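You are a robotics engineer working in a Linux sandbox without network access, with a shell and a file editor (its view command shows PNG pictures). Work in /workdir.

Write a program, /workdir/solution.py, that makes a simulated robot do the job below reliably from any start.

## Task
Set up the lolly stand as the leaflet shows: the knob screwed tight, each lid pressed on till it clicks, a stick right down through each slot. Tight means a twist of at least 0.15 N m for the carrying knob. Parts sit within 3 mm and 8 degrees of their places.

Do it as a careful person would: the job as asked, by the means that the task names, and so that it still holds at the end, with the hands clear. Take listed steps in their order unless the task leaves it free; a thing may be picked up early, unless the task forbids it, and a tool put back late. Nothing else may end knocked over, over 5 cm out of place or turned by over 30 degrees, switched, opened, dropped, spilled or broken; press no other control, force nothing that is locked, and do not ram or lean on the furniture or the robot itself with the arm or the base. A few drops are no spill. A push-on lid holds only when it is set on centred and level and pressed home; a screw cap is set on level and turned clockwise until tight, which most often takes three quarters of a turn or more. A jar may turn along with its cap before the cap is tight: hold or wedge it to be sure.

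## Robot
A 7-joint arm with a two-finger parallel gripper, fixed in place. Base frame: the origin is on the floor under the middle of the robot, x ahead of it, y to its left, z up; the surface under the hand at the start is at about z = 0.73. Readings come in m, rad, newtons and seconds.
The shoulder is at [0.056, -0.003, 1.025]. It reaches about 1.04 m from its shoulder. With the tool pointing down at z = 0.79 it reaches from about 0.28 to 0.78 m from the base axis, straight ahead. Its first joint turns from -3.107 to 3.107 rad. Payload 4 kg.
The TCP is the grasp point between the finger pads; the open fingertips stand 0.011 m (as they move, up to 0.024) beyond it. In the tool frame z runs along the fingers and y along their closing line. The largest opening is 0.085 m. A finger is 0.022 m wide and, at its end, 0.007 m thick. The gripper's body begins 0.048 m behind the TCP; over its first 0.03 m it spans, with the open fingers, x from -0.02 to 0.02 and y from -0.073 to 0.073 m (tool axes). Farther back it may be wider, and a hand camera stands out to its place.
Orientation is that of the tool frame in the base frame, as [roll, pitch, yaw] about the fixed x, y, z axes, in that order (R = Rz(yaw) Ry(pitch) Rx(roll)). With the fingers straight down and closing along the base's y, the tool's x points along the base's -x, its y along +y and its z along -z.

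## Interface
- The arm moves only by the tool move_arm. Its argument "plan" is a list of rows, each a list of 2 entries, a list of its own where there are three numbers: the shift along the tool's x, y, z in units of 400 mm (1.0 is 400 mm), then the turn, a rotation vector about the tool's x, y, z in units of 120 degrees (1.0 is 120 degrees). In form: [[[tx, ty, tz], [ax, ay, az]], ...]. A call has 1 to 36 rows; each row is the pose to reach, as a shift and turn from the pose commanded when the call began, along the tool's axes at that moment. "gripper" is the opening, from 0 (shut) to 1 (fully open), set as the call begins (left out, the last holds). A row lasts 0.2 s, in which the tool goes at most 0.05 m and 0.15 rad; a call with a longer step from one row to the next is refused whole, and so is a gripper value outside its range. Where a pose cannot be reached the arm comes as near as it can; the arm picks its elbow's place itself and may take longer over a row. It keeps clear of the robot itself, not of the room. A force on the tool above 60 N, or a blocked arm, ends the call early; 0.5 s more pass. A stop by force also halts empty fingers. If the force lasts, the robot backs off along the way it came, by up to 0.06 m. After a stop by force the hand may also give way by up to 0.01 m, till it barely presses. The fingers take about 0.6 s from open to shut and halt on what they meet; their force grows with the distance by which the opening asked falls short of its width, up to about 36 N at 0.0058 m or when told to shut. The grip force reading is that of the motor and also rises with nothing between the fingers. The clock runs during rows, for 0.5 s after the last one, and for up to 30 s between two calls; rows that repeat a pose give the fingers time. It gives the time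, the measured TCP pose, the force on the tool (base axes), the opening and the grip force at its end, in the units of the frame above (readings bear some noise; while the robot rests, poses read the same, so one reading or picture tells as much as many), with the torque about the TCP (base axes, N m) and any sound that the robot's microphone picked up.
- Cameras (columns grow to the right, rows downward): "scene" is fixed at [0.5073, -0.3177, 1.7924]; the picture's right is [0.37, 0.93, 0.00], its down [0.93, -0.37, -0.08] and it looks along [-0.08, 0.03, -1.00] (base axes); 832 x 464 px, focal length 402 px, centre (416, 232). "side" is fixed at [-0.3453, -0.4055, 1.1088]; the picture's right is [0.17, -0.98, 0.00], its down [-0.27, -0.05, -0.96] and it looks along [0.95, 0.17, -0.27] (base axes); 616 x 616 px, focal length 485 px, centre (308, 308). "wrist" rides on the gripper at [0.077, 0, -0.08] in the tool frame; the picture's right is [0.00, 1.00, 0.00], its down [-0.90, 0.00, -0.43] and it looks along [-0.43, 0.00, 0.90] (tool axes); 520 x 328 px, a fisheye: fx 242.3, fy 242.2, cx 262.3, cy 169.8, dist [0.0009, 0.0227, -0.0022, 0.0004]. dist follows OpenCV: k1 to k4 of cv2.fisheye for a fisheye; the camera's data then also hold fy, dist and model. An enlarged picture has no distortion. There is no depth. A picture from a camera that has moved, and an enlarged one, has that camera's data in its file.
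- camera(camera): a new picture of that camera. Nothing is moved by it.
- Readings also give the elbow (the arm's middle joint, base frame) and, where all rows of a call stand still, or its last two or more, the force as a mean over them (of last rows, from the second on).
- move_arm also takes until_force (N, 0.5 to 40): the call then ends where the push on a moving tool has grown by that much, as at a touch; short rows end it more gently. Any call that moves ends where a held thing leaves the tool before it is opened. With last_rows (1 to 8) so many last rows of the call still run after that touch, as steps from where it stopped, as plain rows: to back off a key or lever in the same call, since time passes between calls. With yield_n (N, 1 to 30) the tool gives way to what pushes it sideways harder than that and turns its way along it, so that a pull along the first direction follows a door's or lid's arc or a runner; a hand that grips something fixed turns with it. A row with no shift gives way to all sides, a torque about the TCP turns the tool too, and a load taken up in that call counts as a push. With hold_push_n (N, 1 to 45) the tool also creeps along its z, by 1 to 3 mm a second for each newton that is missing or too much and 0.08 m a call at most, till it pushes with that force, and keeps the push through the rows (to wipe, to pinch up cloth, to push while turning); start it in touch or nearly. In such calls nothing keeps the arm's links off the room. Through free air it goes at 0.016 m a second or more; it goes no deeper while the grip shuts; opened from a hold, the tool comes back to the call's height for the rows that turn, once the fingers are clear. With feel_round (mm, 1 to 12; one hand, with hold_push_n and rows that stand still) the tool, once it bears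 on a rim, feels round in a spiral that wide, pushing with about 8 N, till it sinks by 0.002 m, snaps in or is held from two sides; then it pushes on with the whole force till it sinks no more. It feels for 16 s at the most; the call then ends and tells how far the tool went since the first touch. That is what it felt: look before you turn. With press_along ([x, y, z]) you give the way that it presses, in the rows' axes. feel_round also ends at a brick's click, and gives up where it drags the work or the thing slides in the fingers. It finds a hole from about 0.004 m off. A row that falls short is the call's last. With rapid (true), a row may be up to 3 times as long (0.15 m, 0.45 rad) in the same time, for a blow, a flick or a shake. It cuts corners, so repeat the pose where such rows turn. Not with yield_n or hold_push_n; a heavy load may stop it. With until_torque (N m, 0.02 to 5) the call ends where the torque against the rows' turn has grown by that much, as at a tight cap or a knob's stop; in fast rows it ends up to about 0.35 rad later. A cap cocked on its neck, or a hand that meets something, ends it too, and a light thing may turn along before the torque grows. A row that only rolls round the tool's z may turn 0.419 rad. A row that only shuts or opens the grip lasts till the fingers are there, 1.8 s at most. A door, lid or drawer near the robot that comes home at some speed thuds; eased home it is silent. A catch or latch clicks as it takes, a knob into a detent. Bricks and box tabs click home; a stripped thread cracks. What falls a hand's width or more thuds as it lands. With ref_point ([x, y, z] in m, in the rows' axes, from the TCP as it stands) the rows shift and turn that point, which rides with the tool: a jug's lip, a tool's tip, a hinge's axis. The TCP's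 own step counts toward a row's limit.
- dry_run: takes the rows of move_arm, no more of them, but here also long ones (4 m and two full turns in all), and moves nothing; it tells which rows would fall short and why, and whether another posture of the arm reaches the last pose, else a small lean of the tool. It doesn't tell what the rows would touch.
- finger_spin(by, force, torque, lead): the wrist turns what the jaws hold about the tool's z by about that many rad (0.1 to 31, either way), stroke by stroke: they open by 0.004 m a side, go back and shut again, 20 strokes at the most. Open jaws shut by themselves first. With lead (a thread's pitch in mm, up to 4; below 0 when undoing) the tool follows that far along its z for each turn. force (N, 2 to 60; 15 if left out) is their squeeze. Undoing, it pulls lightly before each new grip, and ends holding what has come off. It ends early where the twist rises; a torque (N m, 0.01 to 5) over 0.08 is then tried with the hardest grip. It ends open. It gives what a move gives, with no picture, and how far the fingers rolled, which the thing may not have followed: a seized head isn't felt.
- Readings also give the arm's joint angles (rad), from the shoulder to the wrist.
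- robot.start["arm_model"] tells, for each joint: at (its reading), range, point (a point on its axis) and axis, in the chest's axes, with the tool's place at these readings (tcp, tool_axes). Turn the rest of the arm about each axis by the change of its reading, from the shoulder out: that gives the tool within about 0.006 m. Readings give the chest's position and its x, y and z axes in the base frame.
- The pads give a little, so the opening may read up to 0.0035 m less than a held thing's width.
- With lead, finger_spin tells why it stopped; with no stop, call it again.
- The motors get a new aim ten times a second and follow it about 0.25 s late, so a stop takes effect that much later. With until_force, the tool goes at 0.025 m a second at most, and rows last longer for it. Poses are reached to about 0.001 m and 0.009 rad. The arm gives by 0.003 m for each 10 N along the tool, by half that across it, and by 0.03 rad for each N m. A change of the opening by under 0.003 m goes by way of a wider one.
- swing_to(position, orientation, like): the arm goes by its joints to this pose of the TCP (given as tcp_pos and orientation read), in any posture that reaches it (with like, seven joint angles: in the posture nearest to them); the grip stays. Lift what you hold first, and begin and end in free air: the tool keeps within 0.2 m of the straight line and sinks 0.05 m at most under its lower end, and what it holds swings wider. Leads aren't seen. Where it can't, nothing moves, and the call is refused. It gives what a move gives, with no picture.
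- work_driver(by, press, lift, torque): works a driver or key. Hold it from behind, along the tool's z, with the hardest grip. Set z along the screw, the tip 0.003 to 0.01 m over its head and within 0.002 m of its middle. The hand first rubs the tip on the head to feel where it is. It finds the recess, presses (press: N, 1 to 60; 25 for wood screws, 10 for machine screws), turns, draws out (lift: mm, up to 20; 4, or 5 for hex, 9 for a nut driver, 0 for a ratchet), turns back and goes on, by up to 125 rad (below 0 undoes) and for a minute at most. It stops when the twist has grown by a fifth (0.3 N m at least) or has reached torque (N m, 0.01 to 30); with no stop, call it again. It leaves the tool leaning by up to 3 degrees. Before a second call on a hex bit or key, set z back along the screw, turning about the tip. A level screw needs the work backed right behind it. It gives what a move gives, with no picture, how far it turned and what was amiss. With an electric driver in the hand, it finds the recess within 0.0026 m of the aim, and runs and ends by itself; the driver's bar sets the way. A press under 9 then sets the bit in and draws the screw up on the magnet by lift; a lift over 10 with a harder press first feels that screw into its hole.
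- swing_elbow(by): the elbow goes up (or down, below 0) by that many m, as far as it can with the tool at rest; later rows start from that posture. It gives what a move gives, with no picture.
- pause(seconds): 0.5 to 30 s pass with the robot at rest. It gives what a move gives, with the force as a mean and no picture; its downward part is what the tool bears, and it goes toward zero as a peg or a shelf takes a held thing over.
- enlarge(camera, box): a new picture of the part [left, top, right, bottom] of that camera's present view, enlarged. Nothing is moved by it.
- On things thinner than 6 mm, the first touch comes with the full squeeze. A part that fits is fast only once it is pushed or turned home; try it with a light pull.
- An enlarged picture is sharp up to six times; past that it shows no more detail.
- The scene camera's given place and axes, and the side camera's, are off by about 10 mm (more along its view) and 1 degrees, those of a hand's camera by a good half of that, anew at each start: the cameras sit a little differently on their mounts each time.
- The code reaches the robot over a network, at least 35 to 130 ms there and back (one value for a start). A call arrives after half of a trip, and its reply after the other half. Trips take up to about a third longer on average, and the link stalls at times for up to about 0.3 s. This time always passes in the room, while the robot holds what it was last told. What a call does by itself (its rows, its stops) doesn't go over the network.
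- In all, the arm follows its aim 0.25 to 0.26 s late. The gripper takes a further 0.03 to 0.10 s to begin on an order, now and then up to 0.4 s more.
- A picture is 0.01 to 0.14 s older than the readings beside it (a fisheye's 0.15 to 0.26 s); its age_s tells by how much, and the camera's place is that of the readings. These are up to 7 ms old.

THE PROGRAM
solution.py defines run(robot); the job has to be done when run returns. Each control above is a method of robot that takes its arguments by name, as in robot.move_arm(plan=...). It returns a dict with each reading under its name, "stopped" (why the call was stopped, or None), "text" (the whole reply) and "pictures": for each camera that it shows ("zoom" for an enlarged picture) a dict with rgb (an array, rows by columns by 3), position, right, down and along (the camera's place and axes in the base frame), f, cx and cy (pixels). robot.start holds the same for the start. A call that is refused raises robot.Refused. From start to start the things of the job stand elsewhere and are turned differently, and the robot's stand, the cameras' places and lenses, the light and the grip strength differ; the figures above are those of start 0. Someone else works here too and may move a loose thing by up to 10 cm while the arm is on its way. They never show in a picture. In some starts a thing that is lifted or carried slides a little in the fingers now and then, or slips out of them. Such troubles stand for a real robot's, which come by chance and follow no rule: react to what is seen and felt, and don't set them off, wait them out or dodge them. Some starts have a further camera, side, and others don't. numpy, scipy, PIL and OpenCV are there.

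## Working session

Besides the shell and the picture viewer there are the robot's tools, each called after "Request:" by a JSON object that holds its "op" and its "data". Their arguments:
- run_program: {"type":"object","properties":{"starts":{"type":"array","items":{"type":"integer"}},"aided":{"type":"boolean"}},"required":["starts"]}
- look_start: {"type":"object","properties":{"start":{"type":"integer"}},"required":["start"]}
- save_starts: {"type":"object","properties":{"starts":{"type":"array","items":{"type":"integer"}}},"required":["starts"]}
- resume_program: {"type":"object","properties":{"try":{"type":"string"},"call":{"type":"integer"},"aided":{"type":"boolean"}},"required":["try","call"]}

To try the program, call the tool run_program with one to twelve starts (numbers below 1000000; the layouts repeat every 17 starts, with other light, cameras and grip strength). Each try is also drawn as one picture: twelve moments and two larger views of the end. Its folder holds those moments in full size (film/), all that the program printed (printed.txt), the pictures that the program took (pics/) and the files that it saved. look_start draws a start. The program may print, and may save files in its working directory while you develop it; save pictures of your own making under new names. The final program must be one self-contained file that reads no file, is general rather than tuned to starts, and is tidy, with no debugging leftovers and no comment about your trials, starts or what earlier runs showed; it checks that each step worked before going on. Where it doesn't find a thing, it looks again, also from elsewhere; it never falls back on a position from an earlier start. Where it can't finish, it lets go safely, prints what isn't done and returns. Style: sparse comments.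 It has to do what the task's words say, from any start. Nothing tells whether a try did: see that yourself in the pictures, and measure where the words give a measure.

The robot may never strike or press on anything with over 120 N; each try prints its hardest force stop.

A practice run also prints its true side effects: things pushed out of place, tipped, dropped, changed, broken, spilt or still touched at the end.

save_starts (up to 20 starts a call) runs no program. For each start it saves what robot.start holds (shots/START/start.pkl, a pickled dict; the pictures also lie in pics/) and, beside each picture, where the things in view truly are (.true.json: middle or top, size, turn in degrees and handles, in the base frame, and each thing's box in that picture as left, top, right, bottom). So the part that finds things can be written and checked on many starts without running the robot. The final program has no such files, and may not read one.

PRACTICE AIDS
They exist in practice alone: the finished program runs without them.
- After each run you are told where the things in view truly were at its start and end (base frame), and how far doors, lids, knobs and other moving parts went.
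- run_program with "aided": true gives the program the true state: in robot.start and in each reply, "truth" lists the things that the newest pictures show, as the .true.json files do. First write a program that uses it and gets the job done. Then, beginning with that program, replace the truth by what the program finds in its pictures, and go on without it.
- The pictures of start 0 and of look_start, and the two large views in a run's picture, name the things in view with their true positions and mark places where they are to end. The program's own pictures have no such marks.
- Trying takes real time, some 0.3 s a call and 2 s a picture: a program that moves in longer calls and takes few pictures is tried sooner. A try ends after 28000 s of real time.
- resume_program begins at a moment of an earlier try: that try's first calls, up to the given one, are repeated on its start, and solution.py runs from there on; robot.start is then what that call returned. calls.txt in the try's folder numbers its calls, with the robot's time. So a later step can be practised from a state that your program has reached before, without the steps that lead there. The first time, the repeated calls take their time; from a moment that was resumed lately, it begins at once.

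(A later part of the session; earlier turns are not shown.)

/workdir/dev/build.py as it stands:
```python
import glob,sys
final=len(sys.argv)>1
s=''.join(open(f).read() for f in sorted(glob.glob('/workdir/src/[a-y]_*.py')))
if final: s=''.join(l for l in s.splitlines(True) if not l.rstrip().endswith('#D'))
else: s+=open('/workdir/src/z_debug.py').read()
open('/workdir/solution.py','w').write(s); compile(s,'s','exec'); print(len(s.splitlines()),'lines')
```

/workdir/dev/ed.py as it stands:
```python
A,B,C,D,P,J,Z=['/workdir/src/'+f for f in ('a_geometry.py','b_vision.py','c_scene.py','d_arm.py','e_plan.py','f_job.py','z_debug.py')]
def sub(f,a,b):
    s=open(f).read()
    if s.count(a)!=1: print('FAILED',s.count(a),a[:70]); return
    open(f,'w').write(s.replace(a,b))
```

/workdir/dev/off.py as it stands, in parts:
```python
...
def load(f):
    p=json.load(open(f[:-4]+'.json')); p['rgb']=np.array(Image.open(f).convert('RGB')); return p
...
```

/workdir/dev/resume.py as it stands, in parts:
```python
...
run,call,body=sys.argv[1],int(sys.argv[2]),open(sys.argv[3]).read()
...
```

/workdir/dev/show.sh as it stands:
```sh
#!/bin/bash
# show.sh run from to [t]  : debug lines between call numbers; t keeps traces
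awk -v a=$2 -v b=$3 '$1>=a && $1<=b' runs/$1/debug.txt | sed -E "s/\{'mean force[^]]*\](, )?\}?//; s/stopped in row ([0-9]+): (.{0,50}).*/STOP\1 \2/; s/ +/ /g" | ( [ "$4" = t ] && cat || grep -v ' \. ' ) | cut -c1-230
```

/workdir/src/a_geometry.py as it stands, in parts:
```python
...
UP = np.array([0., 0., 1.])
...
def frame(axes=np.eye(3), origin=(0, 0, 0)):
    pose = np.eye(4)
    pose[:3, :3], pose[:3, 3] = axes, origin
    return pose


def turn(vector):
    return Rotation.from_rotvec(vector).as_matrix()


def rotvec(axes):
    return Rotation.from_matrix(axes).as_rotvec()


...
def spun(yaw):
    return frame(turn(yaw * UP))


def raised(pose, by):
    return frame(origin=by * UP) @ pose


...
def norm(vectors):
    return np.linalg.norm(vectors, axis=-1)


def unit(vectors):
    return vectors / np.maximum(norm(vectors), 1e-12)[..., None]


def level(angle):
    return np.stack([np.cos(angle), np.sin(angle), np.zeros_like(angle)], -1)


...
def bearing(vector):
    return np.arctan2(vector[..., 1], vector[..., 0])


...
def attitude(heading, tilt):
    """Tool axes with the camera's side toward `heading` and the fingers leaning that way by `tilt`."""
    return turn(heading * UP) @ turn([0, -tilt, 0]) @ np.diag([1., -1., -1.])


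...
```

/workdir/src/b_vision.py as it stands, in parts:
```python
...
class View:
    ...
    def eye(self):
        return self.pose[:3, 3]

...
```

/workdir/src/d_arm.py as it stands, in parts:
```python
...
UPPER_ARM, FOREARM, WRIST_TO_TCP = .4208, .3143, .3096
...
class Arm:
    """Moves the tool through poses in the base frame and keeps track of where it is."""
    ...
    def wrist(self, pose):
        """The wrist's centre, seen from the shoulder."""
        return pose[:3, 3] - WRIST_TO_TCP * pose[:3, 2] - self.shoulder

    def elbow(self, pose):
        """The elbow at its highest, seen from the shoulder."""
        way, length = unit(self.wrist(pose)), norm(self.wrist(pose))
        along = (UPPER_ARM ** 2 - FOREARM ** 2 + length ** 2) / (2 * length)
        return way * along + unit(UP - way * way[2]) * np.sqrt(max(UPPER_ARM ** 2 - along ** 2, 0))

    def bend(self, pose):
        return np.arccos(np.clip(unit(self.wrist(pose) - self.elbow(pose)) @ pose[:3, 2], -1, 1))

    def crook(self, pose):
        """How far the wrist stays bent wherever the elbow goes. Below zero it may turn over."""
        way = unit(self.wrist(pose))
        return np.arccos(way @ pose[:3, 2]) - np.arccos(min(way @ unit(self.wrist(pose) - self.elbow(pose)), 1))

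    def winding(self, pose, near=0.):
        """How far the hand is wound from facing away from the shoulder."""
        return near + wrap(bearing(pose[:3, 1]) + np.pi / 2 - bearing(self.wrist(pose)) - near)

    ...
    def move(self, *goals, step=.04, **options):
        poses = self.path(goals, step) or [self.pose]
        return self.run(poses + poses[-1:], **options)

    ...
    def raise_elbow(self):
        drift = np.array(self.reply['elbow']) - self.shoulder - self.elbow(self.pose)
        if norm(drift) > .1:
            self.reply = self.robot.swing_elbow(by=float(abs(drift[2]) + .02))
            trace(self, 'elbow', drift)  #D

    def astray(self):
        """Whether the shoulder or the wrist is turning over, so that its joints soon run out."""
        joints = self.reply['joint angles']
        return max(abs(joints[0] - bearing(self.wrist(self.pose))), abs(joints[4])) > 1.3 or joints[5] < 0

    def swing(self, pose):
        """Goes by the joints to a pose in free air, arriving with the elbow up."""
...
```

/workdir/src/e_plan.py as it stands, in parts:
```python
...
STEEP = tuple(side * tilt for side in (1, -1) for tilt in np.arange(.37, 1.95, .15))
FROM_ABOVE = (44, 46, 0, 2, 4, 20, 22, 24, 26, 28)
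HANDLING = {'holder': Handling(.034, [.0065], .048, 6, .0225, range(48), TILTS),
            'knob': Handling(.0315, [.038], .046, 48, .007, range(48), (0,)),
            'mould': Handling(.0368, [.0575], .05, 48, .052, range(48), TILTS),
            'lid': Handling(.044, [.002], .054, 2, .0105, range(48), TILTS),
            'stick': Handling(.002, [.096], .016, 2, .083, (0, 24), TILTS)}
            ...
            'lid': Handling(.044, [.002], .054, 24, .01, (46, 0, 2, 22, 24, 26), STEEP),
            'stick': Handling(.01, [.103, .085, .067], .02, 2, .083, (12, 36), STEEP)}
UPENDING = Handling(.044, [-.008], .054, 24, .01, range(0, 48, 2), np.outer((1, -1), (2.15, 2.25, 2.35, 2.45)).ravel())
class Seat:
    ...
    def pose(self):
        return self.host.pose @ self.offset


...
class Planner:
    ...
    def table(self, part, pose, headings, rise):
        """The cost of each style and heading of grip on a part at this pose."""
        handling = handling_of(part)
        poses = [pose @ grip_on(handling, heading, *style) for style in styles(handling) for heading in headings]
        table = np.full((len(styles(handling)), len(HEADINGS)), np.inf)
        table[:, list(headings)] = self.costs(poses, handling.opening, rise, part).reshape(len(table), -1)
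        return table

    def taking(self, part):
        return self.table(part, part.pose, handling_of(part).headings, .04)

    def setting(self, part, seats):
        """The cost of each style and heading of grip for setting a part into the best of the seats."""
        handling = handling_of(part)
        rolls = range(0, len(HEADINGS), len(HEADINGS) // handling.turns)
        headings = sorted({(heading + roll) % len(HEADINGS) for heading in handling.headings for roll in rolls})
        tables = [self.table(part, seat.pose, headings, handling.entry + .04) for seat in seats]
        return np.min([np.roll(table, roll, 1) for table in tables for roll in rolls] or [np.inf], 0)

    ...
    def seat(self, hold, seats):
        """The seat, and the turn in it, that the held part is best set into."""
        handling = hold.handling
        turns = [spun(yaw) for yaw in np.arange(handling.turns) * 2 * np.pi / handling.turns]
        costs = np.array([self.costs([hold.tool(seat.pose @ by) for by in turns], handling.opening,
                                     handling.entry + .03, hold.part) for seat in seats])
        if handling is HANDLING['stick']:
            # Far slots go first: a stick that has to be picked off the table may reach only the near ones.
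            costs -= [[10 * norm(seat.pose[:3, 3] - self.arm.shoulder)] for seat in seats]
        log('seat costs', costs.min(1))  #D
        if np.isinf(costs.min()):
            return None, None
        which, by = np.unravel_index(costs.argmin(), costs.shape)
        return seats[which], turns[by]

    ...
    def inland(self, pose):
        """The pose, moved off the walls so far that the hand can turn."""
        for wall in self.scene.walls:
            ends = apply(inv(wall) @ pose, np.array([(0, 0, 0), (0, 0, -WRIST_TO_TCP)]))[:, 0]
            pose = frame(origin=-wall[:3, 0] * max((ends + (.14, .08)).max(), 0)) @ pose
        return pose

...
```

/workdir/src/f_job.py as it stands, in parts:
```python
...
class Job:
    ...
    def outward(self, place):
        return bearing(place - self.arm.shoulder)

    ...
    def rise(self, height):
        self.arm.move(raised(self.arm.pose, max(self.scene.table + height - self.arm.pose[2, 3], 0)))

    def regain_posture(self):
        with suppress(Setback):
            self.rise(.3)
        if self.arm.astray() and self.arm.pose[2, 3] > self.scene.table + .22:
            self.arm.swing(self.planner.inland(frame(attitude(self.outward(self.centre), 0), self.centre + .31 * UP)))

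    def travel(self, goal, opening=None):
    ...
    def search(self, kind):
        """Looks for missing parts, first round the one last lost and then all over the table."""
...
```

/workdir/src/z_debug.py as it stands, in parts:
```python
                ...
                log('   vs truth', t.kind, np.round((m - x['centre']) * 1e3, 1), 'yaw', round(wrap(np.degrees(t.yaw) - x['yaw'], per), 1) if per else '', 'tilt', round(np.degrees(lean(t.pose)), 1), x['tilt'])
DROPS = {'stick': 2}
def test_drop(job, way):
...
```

```bash
cd /workdir && python - <<'E'
import re,glob,collections
T=collections.defaultdict(list)
for d in sorted(glob.glob('runs/027*')+glob.glob('runs/037*')):
    st=None
    for l in open(d+'/debug.txt'):
        m=re.search(r'grip stick \[(.*?)\] style \[(.*?)\]',l)
        if m: st=[float(x) for x in m.group(2).split()]
        m=re.search(r'gripped ([\d.]+)',l)
        if m and st and st[0]!=.096:
            w=float(m.group(1)); T[d[5:8],st[1],st[0]].append('+' if w>.006 else 'e' if w>.001 else '0')
for k in sorted(T): print(k,''.join(T[k]))
E
grep -n -i 'refus\|swing_to' runs/037_start38/calls.txt | cut -c1-420 | head -5; grep -n -i 'refus' runs/027_start38/calls.txt | cut -c1-420 | head -3
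```

```text
('027', -1.57, 0.085) 00000
('027', -1.57, 0.103) 000000e00e
('027', -1.42, 0.085) +
('027', -1.12, 0.103) +
('027', -0.97, 0.103) ++
('027', -0.82, 0.103) 0000000000000000000000000+++
('027', -0.67, 0.103) +
('027', -0.52, 0.103) +
('027', -0.37, 0.103) 0
('027', 0.97, 0.103) +0+
('027', 1.12, 0.103) +
('027', 1.42, 0.103) +
('027', 1.57, 0.085) 00e0e
('027', 1.57, 0.103) e+
('037', -1.72, 0.103) +
('037', -1.57, 0.067) +00000000000000000000e0000e0
('037', -1.57, 0.085) 0000000000000000000000
('037', -1.12, 0.103) 0e+
('037', -0.97, 0.103) 0++
('037', -0.82, 0.103) +++++
('037', 0.52, 0.103) +
('037', 1.57, 0.067) e
('037', 1.57, 0.085) ++
('037', 1.72, 0.103) ++
('037', 1.87, 0.103) +
```

```bash
cd /workdir && cat > dev/sw.py <<'E'
exec(open('/workdir/dev/off.py').read())
from scipy.optimize import least_squares
st=pickle.load(open('/workdir/shots/0/start.pkl','rb')); M=st['arm_model']; ch=np.array(st['chest position'])
def fk(q):
    T=np.eye(4)
    for a,p,ax,x in zip(M['at'],M['point'],M['axis'],q):
        T=T@frame(origin=p)@frame(turn(unit(np.array(ax))*(x-a)))@frame(origin=-np.array(p))
    return frame(origin=ch)@T@frame(np.array(M['tool_axes']).T,M['tcp'])
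class R: start=st
arm=Arm(R)
def ik(pose):
    like=np.array([bearing(arm.wrist(pose)),.3,0,1.5,0,1.3,arm.winding(pose)])
    f=lambda q:np.r_[(fk(q)[:3,3]-pose[:3,3])*100,rotvec(fk(q)[:3,:3].T@pose[:3,:3])*30,(q-like)*.05]
    return least_squares(f,like).x
centre=np.array([.55,-.02,.73]); out=-.04
for q in ([-0.9,.5,-.2,1.8,1.9,-.8,-1.2],[1.1,1.1,1.6,1.2,2.8,-1.5,-1.2],[.2,.6,.9,.9,2.7,-1.8,1.1],[.3,.4,-.3,1.5,-2.5,-1.,1.9],[-.1,.2,-.1,2.2,2.1,-.9,-1.],[0,.3,0,1.6,3.,-1.2,0]):
    o=''
    for tilt in (0,.5,1.):
        ax=attitude(out,tilt); pose=frame(ax,centre+.62*UP-.05*level(np.array(out))+WRIST_TO_TCP*ax[:,2])
        e=ik(pose); P=np.array([fk(q+(e-q)*s)[:3,3] for s in np.linspace(0,1,30)])
        d=unit(P[-1]-P[0]); t=np.clip((P-P[0])@d,0,norm(P[-1]-P[0])); dev=norm(P-P[0]-np.outer(t,d)).max()
        o+=f' | tilt {tilt} j5 {e[5]:.1f} dev {dev:.2f} sink {min(P[0,2],P[-1,2])-P[:,2].min():.2f}'
    print(fk(q)[:3,3].round(2),o,pose[:3,3].round(2))
E
python dev/sw.py
```

```text
[ 0.61 -0.2   1.01]  | tilt 0 j5 1.3 dev 0.16 sink 0.00 | tilt 0.5 j5 0.8 dev 0.17 sink 0.00 | tilt 1.0 j5 0.3 dev 0.15 sink 0.00 [ 0.76 -0.03  1.18]
[0.58 0.06 1.06]  | tilt 0 j5 1.3 dev 0.34 sink 0.05 | tilt 0.5 j5 0.8 dev 0.26 sink 0.08 | tilt 1.0 j5 0.3 dev 0.24 sink 0.09 [ 0.76 -0.03  1.18]
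[ 0.57 -0.11  1.13]  | tilt 0 j5 1.3 dev 0.38 sink 0.00 | tilt 0.5 j5 0.8 dev 0.37 sink 0.00 | tilt 1.0 j5 0.3 dev 0.24 sink 0.00 [ 0.76 -0.03  1.18]
[0.61 0.17 1.05]  | tilt 0 j5 1.3 dev 0.26 sink 0.00 | tilt 0.5 j5 0.8 dev 0.26 sink 0.00 | tilt 1.0 j5 0.3 dev 0.16 sink 0.00 [ 0.76 -0.03  1.18]
[0.39 0.21 0.99]  | tilt 0 j5 1.3 dev 0.20 sink 0.00 | tilt 0.5 j5 0.8 dev 0.10 sink 0.00 | tilt 1.0 j5 0.3 dev 0.08 sink 0.00 [ 0.76 -0.03  1.18]
[0.5  0.04 1.02]  | tilt 0 j5 1.3 dev 0.36 sink 0.00 | tilt 0.5 j5 0.8 dev 0.23 sink 0.00 | tilt 1.0 j5 0.3 dev 0.19 sink 0.00 [ 0.76 -0.03  1.18]
```

```bash
cd /workdir && cat > dev/b_swing.py <<'E'
def body(job):
    arm = job.arm; out = job.outward(job.centre)
    print(job.centre, arm.reply['joint angles'])
    for tilt in (0, .5, 1.):
        ax = attitude(out, tilt); pose = frame(ax, job.centre + .62 * UP - .05 * level(out) * (tilt > 0) + WRIST_TO_TCP * ax[:, 2])
        like = [float(bearing(arm.wrist(pose))), .3, 0, 1.5, 0, 1.3, float(arm.winding(pose))]
        try:
            r = job.robot.swing_to(position=pose[:3, 3].tolist(), orientation=Rotation.from_matrix(pose[:3, :3]).as_euler('xyz').tolist(), like=like)
            print(tilt, r['joint angles'], r['width']); break
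        except job.robot.Refused as e: print(tilt, e)
E
python dev/resume.py 037_start38 351 dev/b_swing.py
```

```text
1834 lines
```

Request:
{"op": "resume_program", "data": {"try": "037_start38", "call": 351, "aided": true}}

```text
start 38: the program ran to its end; ended at 808 s after 3 calls; force stops 0; side effects: lolly stick is still touched; picture: runs/038_start38/film.png
truly, at the start (base frame, m): lolly stand base middle [0.639, 0.005, 0.777], turned -109.0 degrees; ring holder middle [0.725, 0.258, 0.741], turned -60.0 degrees; lolly mould middle [0.587, -0.176, 0.767], turned 35.0 degrees; lolly stick middle [0.725, -0.139, 0.795], turned 0.0 degrees; lolly mould middle [0.422, -0.062, 0.767], turned -58.0 degrees; lolly stick middle [0.725, -0.171, 0.795], turned 0.0 degrees; lolly mould middle [0.451, -0.198, 0.767], turned 101.0 degrees; lolly stick middle [0.725, -0.205, 0.795], turned 0.0 degrees; lolly mould middle [0.525, -0.286, 0.767], turned -149.0 degrees; lolly stick middle [0.725, -0.235, 0.795], turned 0.0 degrees; lolly mould middle [0.875, -0.272, 0.767], turned 43.0 degrees; lolly stick middle [0.725, -0.269, 0.795], turned 0.0 degrees; lolly mould middle [0.608, -0.313, 0.767], turned 14.0 degrees; lolly stick middle [0.725, -0.299, 0.795], turned 0.0 degrees; carrying knob middle [0.472, 0.073, 0.759], turned -114.0 degrees; mould lid middle [0.443, 0.314, 0.741], turned 113.0 degrees
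truly, at the end (base frame, m): lolly stand base middle [0.639, 0.004, 0.777], turned -111.0 degrees; ring holder middle [0.64, 0.005, 0.798], turned -111.0 degrees; lolly mould middle [0.662, 0.062, 0.776], turned 119.0 degrees; lolly stick middle [0.725, -0.14, 0.795], turned 0.0 degrees; lolly mould middle [0.578, -0.006, 0.776], turned -41.0 degrees; lolly stick middle [0.725, -0.172, 0.795], turned 0.0 degrees; lolly mould middle [0.678, -0.043, 0.776], turned 80.0 degrees; lolly stick middle [0.725, -0.204, 0.795], turned 1.0 degrees; lolly mould middle [0.618, -0.054, 0.776], turned 130.0 degrees; lolly stick middle [0.725, -0.236, 0.795], turned 0.0 degrees; lolly mould middle [0.601, 0.054, 0.776], turned 0.0 degrees; lolly stick middle [0.725, -0.268, 0.795], turned 0.0 degrees; lolly mould middle [0.701, 0.013, 0.776], turned 44.0 degrees; lolly stick middle [0.672, -0.205, 1.032], turned 106.0 degrees; carrying knob middle [0.639, 0.004, 0.838], turned -134.0 degrees; mould lid middle [0.578, -0.006, 0.814], turned -171.0 degrees
[0.5143 0.0383 0.7319] [-0.899, 0.483, -0.176, 1.768, 1.885, -0.803, -1.157]
0 it found no way there; nothing moved
0.5 it found no way there; nothing moved
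1.0 it found no way there; nothing moved
```

```bash
cd /workdir && cat > dev/b_swing.py <<'E'
def body(job):
    arm = job.arm; out = job.outward(job.centre); home, q0 = arm.pose, arm.reply['joint angles']
    def sw(name, pose, like='up', back=True):
        if like == 'up': like = [float(bearing(arm.wrist(pose))), .3, 0, 1.5, 0, 1.3, float(arm.winding(pose))]
        try:
            r = job.robot.swing_to(position=pose[:3, 3].tolist(), orientation=Rotation.from_matrix(pose[:3, :3]).as_euler('xyz').tolist(), **({'like': like} if like else {}))
            print(name, np.round(r['joint angles'], 1), r['width'])
            if back: sw('  back', home, q0, False)
        except job.robot.Refused as e: print(name, 'no')
    W = home[:3, 3] - WRIST_TO_TCP * home[:3, 2]; o = job.outward(W); wind = arm.winding(home)
    print(W, wind, arm.bend(home), arm.crook(home))
    def at(heading, tilt, wrist, roll=0):
        ax = attitude(heading, tilt); return frame(ax, wrist + WRIST_TO_TCP * ax[:, 2]) @ spun(roll)
    sw('in place', home)
    for tilt in (0, .5, 1.):
        for roll in (0, 1.2, -1.2):
            sw(f'same wrist {tilt} {roll}', at(o, tilt, W + .05 * UP, roll))
    sw('home nolike', at(out, 0, job.centre + .62 * UP), None)
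E
python dev/resume.py 037_start38 351 dev/b_swing.py
```

```text
1834 lines
```

Request:
{"op": "resume_program", "data": {"try": "037_start38", "call": 351, "aided": true}}

```text
start 38: the program ran to its end; ended at 821 s after 12 calls; force stops 0; side effects: lolly stick is still touched; picture: runs/039_start38/film.png
truly, at the start (base frame, m): lolly stand base middle [0.639, 0.005, 0.777], turned -109.0 degrees; ring holder middle [0.725, 0.258, 0.741], turned -60.0 degrees; lolly mould middle [0.587, -0.176, 0.767], turned 35.0 degrees; lolly stick middle [0.725, -0.139, 0.795], turned 0.0 degrees; lolly mould middle [0.422, -0.062, 0.767], turned -58.0 degrees; lolly stick middle [0.725, -0.171, 0.795], turned 0.0 degrees; lolly mould middle [0.451, -0.198, 0.767], turned 101.0 degrees; lolly stick middle [0.725, -0.205, 0.795], turned 0.0 degrees; lolly mould middle [0.525, -0.286, 0.767], turned -149.0 degrees; lolly stick middle [0.725, -0.235, 0.795], turned 0.0 degrees; lolly mould middle [0.875, -0.272, 0.767], turned 43.0 degrees; lolly stick middle [0.725, -0.269, 0.795], turned 0.0 degrees; lolly mould middle [0.608, -0.313, 0.767], turned 14.0 degrees; lolly stick middle [0.725, -0.299, 0.795], turned 0.0 degrees; carrying knob middle [0.472, 0.073, 0.759], turned -114.0 degrees; mould lid middle [0.443, 0.314, 0.741], turned 113.0 degrees
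truly, at the end (base frame, m): lolly stand base middle [0.639, 0.004, 0.777], turned -111.0 degrees; ring holder middle [0.64, 0.005, 0.798], turned -111.0 degrees; lolly mould middle [0.662, 0.062, 0.776], turned 119.0 degrees; lolly stick middle [0.725, -0.14, 0.795], turned 0.0 degrees; lolly mould middle [0.578, -0.006, 0.776], turned -41.0 degrees; lolly stick middle [0.725, -0.172, 0.795], turned 0.0 degrees; lolly mould middle [0.678, -0.043, 0.776], turned 80.0 degrees; lolly stick middle [0.725, -0.204, 0.795], turned 1.0 degrees; lolly mould middle [0.618, -0.054, 0.776], turned 130.0 degrees; lolly stick middle [0.725, -0.236, 0.795], turned 0.0 degrees; lolly mould middle [0.601, 0.054, 0.776], turned 0.0 degrees; lolly stick middle [0.725, -0.268, 0.795], turned 0.0 degrees; lolly mould middle [0.701, 0.013, 0.776], turned 44.0 degrees; lolly stick middle [0.672, -0.205, 1.032], turned 107.0 degrees; carrying knob middle [0.639, 0.004, 0.838], turned -134.0 degrees; mould lid middle [0.578, -0.006, 0.814], turned -171.0 degrees
[ 0.3731 -0.3048  1.2025] 1.098693459776534 0.8750168615110525 0.3620180608608825
in place no
same wrist 0 0 no
same wrist 0 1.2 no
same wrist 0 -1.2 no
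same wrist 0.5 0 no
same wrist 0.5 1.2 no
same wrist 0.5 -1.2 no
same wrist 1.0 0 no
same wrist 1.0 1.2 no
same wrist 1.0 -1.2 no
home nolike [ 0.7  0.5  0.9  1.4  2.8 -1.4 -2.8] 0.0099
  back [-0.9  0.5 -0.2  1.8  1.9 -0.8 -1.2] 0.0099
```

```bash
cd /workdir && cat > dev/b_swing.py <<'E'
def body(job):
    arm = job.arm; out = job.outward(job.centre); print([(np.round(w[:2, 3], 2), round(bearing(w[:3, 0]), 2)) for w in job.scene.walls])
    J = lambda name: print(name, np.round(arm.reply['joint angles'], 1), np.round(arm.pose[:3, 3], 2), np.round(arm.reply['elbow'], 2), arm.width)
    down = frame(attitude(out, 0), job.centre + .31 * UP)
    W = arm.wrist(down); fore = unit(W - arm.elbow(down)); tilt = np.arccos(-fore[2]); print(tilt)
    ax = attitude(out, tilt); straight = frame(ax, arm.shoulder + W + WRIST_TO_TCP * ax[:, 2])
    path = arm.path([straight])
    for k in range(0, len(path), 4):
        arm.run(path[k:k + 4], np.inf); J('on the way')
    arm.raise_elbow(); J('elbow')
    arm.swing(down); J('swung')
    if arm.astray(): arm.swing(arm.pose); J('in place')
E
python dev/resume.py 037_start38 351 dev/b_swing.py
```

```text
1834 lines
```

Request:
{"op": "resume_program", "data": {"try": "037_start38", "call": 351, "aided": true}}

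```text
start 38: the program ran to its end; ended at 817 s after 4 calls; force stops 0; side effects: lolly stick is still touched; picture: runs/040_start38/film.png
truly, at the start (base frame, m): lolly stand base middle [0.639, 0.005, 0.777], turned -109.0 degrees; ring holder middle [0.725, 0.258, 0.741], turned -60.0 degrees; lolly mould middle [0.587, -0.176, 0.767], turned 35.0 degrees; lolly stick middle [0.725, -0.139, 0.795], turned 0.0 degrees; lolly mould middle [0.422, -0.062, 0.767], turned -58.0 degrees; lolly stick middle [0.725, -0.171, 0.795], turned 0.0 degrees; lolly mould middle [0.451, -0.198, 0.767], turned 101.0 degrees; lolly stick middle [0.725, -0.205, 0.795], turned 0.0 degrees; lolly mould middle [0.525, -0.286, 0.767], turned -149.0 degrees; lolly stick middle [0.725, -0.235, 0.795], turned 0.0 degrees; lolly mould middle [0.875, -0.272, 0.767], turned 43.0 degrees; lolly stick middle [0.725, -0.269, 0.795], turned 0.0 degrees; lolly mould middle [0.608, -0.313, 0.767], turned 14.0 degrees; lolly stick middle [0.725, -0.299, 0.795], turned 0.0 degrees; carrying knob middle [0.472, 0.073, 0.759], turned -114.0 degrees; mould lid middle [0.443, 0.314, 0.741], turned 113.0 degrees
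truly, at the end (base frame, m): lolly stand base middle [0.639, 0.004, 0.777], turned -111.0 degrees; ring holder middle [0.64, 0.005, 0.798], turned -111.0 degrees; lolly mould middle [0.662, 0.062, 0.776], turned 119.0 degrees; lolly stick middle [0.725, -0.14, 0.795], turned 0.0 degrees; lolly mould middle [0.578, -0.006, 0.776], turned -41.0 degrees; lolly stick middle [0.725, -0.172, 0.795], turned 0.0 degrees; lolly mould middle [0.678, -0.043, 0.776], turned 80.0 degrees; lolly stick middle [0.725, -0.204, 0.795], turned 1.0 degrees; lolly mould middle [0.618, -0.054, 0.776], turned 130.0 degrees; lolly stick middle [0.725, -0.236, 0.795], turned 0.0 degrees; lolly mould middle [0.601, 0.054, 0.776], turned 0.0 degrees; lolly stick middle [0.725, -0.268, 0.795], turned 0.0 degrees; lolly mould middle [0.701, 0.013, 0.776], turned 44.0 degrees; lolly stick middle [0.545, 0.04, 0.995], turned 96.0 degrees; carrying knob middle [0.639, 0.004, 0.838], turned -134.0 degrees; mould lid middle [0.578, -0.006, 0.814], turned -171.0 degrees
[(array([0.69, 0.39]), 1.57)]
1.3568019117981567
on the way [-0.7  0.3 -0.3  1.8  1.6 -0.5 -1.2] [ 0.69 -0.12  1.12] [ 0.17 -0.09  1.42] 0.0099
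on the way [-0.4  0.3 -0.4  1.6  1.4 -0.2 -1.2] [ 0.76 -0.01  1.22] [ 0.18 -0.06  1.42] 0.0099
on the way [ 0.1  0.4 -0.   1.4  1.1  0.  -1.1] [0.82 0.06 1.29] [0.21 0.01 1.42] 0.0099
elbow [ 0.1  0.4 -0.   1.4  1.1  0.  -1.1] [0.82 0.06 1.29] [0.21 0.01 1.42] 0.0099
swung [ 0.1  0.4  0.   1.4 -0.   1.4  0. ] [0.51 0.04 1.04] [0.21 0.01 1.42] 0.0099
```

```bash
cd /workdir && python - <<'E'
exec(open('dev/ed.py').read())
sub(J,'''        with suppress(Setback):
            self.rise(.3)
        if self.arm.astray() and self.arm.pose[2, 3] > self.scene.table + .22:
            self.arm.swing(self.planner.inland(frame(attitude(self.outward(self.centre), 0), self.centre + .31 * UP)))
''','''        """Swings the arm over the table's middle, if need be by way of a straight wrist."""
        arm, outward = self.arm, self.outward(self.centre)
        home = self.planner.inland(frame(attitude(outward, 0), self.centre + .31 * UP))
        with suppress(Setback):
            self.rise(.3)
        if arm.astray() and arm.pose[2, 3] > self.scene.table + .22:
            arm.swing(home)
            if arm.astray():
                axes = attitude(outward, arm.bend(home))
                with suppress(Setback):
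                    arm.move(frame(axes, home[:3, 3] + WRIST_TO_TCP * (axes[:, 2] + UP)))
                arm.swing(home)
''')
sub(J,'''                with suppress(Setback):
                    self.arm.move(raised(self.arm.pose, .04 + (self.hold.handling.entry if self.hold else 0)))
''','''                with suppress(Setback):
                    clear = .04 + (self.hold.handling.entry if self.hold else 0)
                    self.rise(min(self.arm.pose[2, 3] - self.scene.table + clear, .32))
''')
sub(P,'''(12, 36), STEEP)}''','''(12, 36), CORNERWISE)}''')
sub(P,'''FROM_ABOVE =''','''CORNERWISE = tuple(tilt for tilt in STEEP if abs(np.cos(tilt)) > .1)
FROM_ABOVE =''')
E
grep -E 'seat costs|grip stick' runs/037_start41/debug.txt | awk '$1>300 && $1<425' | cut -c1-140; dev/show.sh 037_start43 329 424 | grep -v 'vs truth\|fallen\|wood\|host\|stand sh\|touch' | cut -c1-130 | tail -22
```

```text
306  724.4 grip stick [0.7262 0.0585 0.7381] style [0.096 0.   ] heading -0.0175 cost 0.7677
312  732.2 seat costs [-6.4972     inf     inf     inf -6.7208]
323  753.0 grip stick [ 0.7248 -0.0694  0.7381] style [0.096 0.   ] heading 0.0004 cost 0.7649
329  762.1 seat costs [-6.4802     inf     inf     inf]
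337  779.0 grip stick [ 0.7248 -0.0375  0.7381] style [0.096 0.12 ] heading -0.0001 cost 1.1838
343  787.9 seat costs [-6.9275 -6.9157     inf]
352  806.8 grip stick [ 0.7241 -0.0062  0.7381] style [0.096 0.12 ] heading -0.0022 cost 1.2516
358  815.5 seat costs [-6.9394     inf]
363  822.2 grip stick [ 0.7239 -0.0068  0.7381] style [0.096 0.12 ] heading -0.0031 cost 1.2516
378  842.1 grip stick [0.711  0.0503 0.7765] style [0.103 0.37 ] heading 2.7642 cost inf
378  842.1 grip stick [0.711  0.0503 0.7765] style [0.103 0.37 ] heading 2.7642 cost inf
378  842.1 grip stick [0.7239 0.0252 0.7381] style [0.096 0.12 ] heading -0.0033 cost 0.7634
384  854.4 seat costs [-6.9702     inf]
395  874.3 grip stick [0.711  0.0503 0.7765] style [0.103 0.37 ] heading 2.7642 cost inf
395  874.3 grip stick [0.711  0.0503 0.7765] style [0.103 0.37 ] heading 2.7642 cost inf
406  894.9 grip stick [0.6336 0.0532 0.7713] style [0.103 0.37 ] heading 2.5207 cost inf
406  894.9 grip stick [0.6336 0.0532 0.7713] style [0.103 0.37 ] heading 2.5207 cost inf
417  923.7 grip stick [0.5598 0.0049 0.7311] style [0.103 0.37 ] heading 2.4542 cost inf
417  923.7 grip stick [0.5598 0.0049 0.7311] style [0.103 0.37 ] heading 2.4542 cost inf
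384 857.5 grip stick [ 0.6686 -0.1079 0.7379] style [0.096 0. ] heading 0.0538 cost 0.1538
386 872.0 located stick share 0.58 shift [-0.1 -0.3 -0. ] turn [-0. 0. -0.1]
389 874.9 located stick share 0.66 shift [-0.2 -0.1 -0. ] turn [-0. 0. 0.]
390 876.6 gripped 0.0018
390 876.6 seat costs [-5.8222 -6.2131 -5.9222]
403 900.9 grip stick [0.6966 0.0754 0.7365] style [0.103 0.37 ] heading -2.3588 cost inf
403 900.9 grip stick [0.6966 0.0754 0.7365] style [0.103 0.37 ] heading -2.3588 cost inf
403 900.9 grip stick [0.6719 0.0536 0.7705] style [0.103 0.37 ] heading -2.8748 cost inf
403 900.9 grip stick [0.6719 0.0536 0.7705] style [0.103 0.37 ] heading -2.8748 cost inf
403 900.9 drag [0.6674 0.0701 0.7898] [-0.0306 -0.0739 0. ] 0.0
406 915.3 SETBACK the stick is not where it was
414 925.7 stick [ 0.6215 -0.0464 0.762 ] [0.26 0.25 0.23 0.46 0.26 0.31 0.46 0.47 0.42 0.23 0.24 0.22 0.16 0.27]
414 925.7 stick [ 0.6296 -0.1219 0.7156] [0.38 0.36 0.23 0.3 0.19 0.3 0.26 0.3 0.33 0.31 0.34 0.34 0.35 0.25]
414 925.7 stick [0.6382 0.0374 0.7543] [0.25 0.27 0.24 0.23 0.32 0.35 0.37 0.35 0.33 0.77 0.77 0.77 0.78 0.58]
414 925.7 grip stick [0.6966 0.0754 0.7365] style [0.103 0.37 ] heading -2.3588 cost inf
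414 925.7 grip stick [0.6966 0.0754 0.7365] style [0.103 0.37 ] heading -2.3588 cost inf
414 925.7 grip stick [0.6363 0.0896 0.7307] style [0.103 0.52 ] heading -1.5329 cost 2.0555
416 941.6 located stick share 0.90 shift [-0.7 1.7 0. ] turn [0. 0. 0.2]
419 944.6 located stick share 0.48 shift [-1.8 3.1 0. ] turn [0. 0. 0.6]
420 946.3 gripped 0.0103
420 946.3 under 0.011
421 947.5 seat costs [0.7943 0.8144]
```

```bash
cd /workdir && python - <<'E'
exec(open('dev/ed.py').read())
sub(P,'''        tables = [self.table(part, seat.pose, headings, handling.entry + .04) for seat in seats]
''','''        tables = [self.table(part, seat.pose, headings, handling.entry + .04) - self.urgency(handling, seat)
                  for seat in seats]
''')
sub(P,'''    def taking(self, part):''','''    def urgency(self, handling, seat):
        """Far slots go first: a stick that has to be picked off the table may reach only the near ones."""
        return 15 * norm(seat.pose[:3, 3] - self.arm.shoulder) if handling is HANDLING['stick'] else 0

    def taking(self, part):''')
sub(P,'''                                     handling.entry + .03, hold.part) for seat in seats])
        if handling is HANDLING['stick']:
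            # Far slots go first: a stick that has to be picked off the table may reach only the near ones.
            costs -= [[10 * norm(seat.pose[:3, 3] - self.arm.shoulder)] for seat in seats]
''','''                                     handling.entry + .03, hold.part) - self.urgency(handling, seat) for seat in seats])
''')
sub(Z,"DROPS = {'stick': 2}","DROPS = {'stick': 1}")
E
python dev/build.py; cat dev/lint.py | head -30
```

```text
1846 lines
import ast,re,sys,collections
s=open('/workdir/solution.py').read(); t=ast.parse(s)
loads=collections.Counter([n.id for n in ast.walk(t) if isinstance(n,ast.Name) and isinstance(n.ctx,ast.Load)]+[n.attr for n in ast.walk(t) if isinstance(n,ast.Attribute) and isinstance(n.ctx,ast.Load)])
for n in ast.walk(t):
    if isinstance(n,(ast.FunctionDef,ast.ClassDef)) and not loads[n.name] and not n.name.startswith('__') and n.name!='run': print('unused def',n.name)
    if isinstance(n,(ast.Import,ast.ImportFrom)):
        for a in n.names:
            if not loads[(a.asname or a.name)]: print('unused import',a.name)
    if isinstance(n,ast.Attribute) and isinstance(n.ctx,ast.Store) and not loads[n.attr]: print('unused attr',n.attr)
    if isinstance(n,ast.FunctionDef):
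        L={m.id for m in ast.walk(n) if isinstance(m,ast.Name) and isinstance(m.ctx,ast.Load)}
        for v in {m.id for m in ast.walk(n) if isinstance(m,ast.Name) and isinstance(m.ctx,ast.Store)}|{a.arg for a in n.args.args}:
            if v not in L and v not in('_','self'): print('unused local',n.name,v)
for n in t.body:
    if isinstance(n,ast.Assign):
        for m in ast.walk(n):
            if isinstance(m,ast.Name) and isinstance(m.ctx,ast.Store) and not loads[m.id]: print('unused global',m.id)
import builtins
defined={m.id for m in ast.walk(t) if isinstance(m,ast.Name) and isinstance(m.ctx,ast.Store)}|{n.name for n in ast.walk(t) if isinstance(n,(ast.FunctionDef,ast.ClassDef))}|{a.arg for a in ast.walk(t) if isinstance(a,ast.arg)}|{(a.asname or a.name) for a in ast.walk(t) if isinstance(a,ast.alias)}|{h.name for h in ast.walk(t) if isinstance(h,ast.ExceptHandler)}|set(dir(builtins))
print('undefined',{m.id for m in ast.walk(t) if isinstance(m,ast.Name)}-defined)
for k,l in enumerate(s.splitlines(),1):
    if len(l)>120: print(k,len(l),l.strip()[:150])
```

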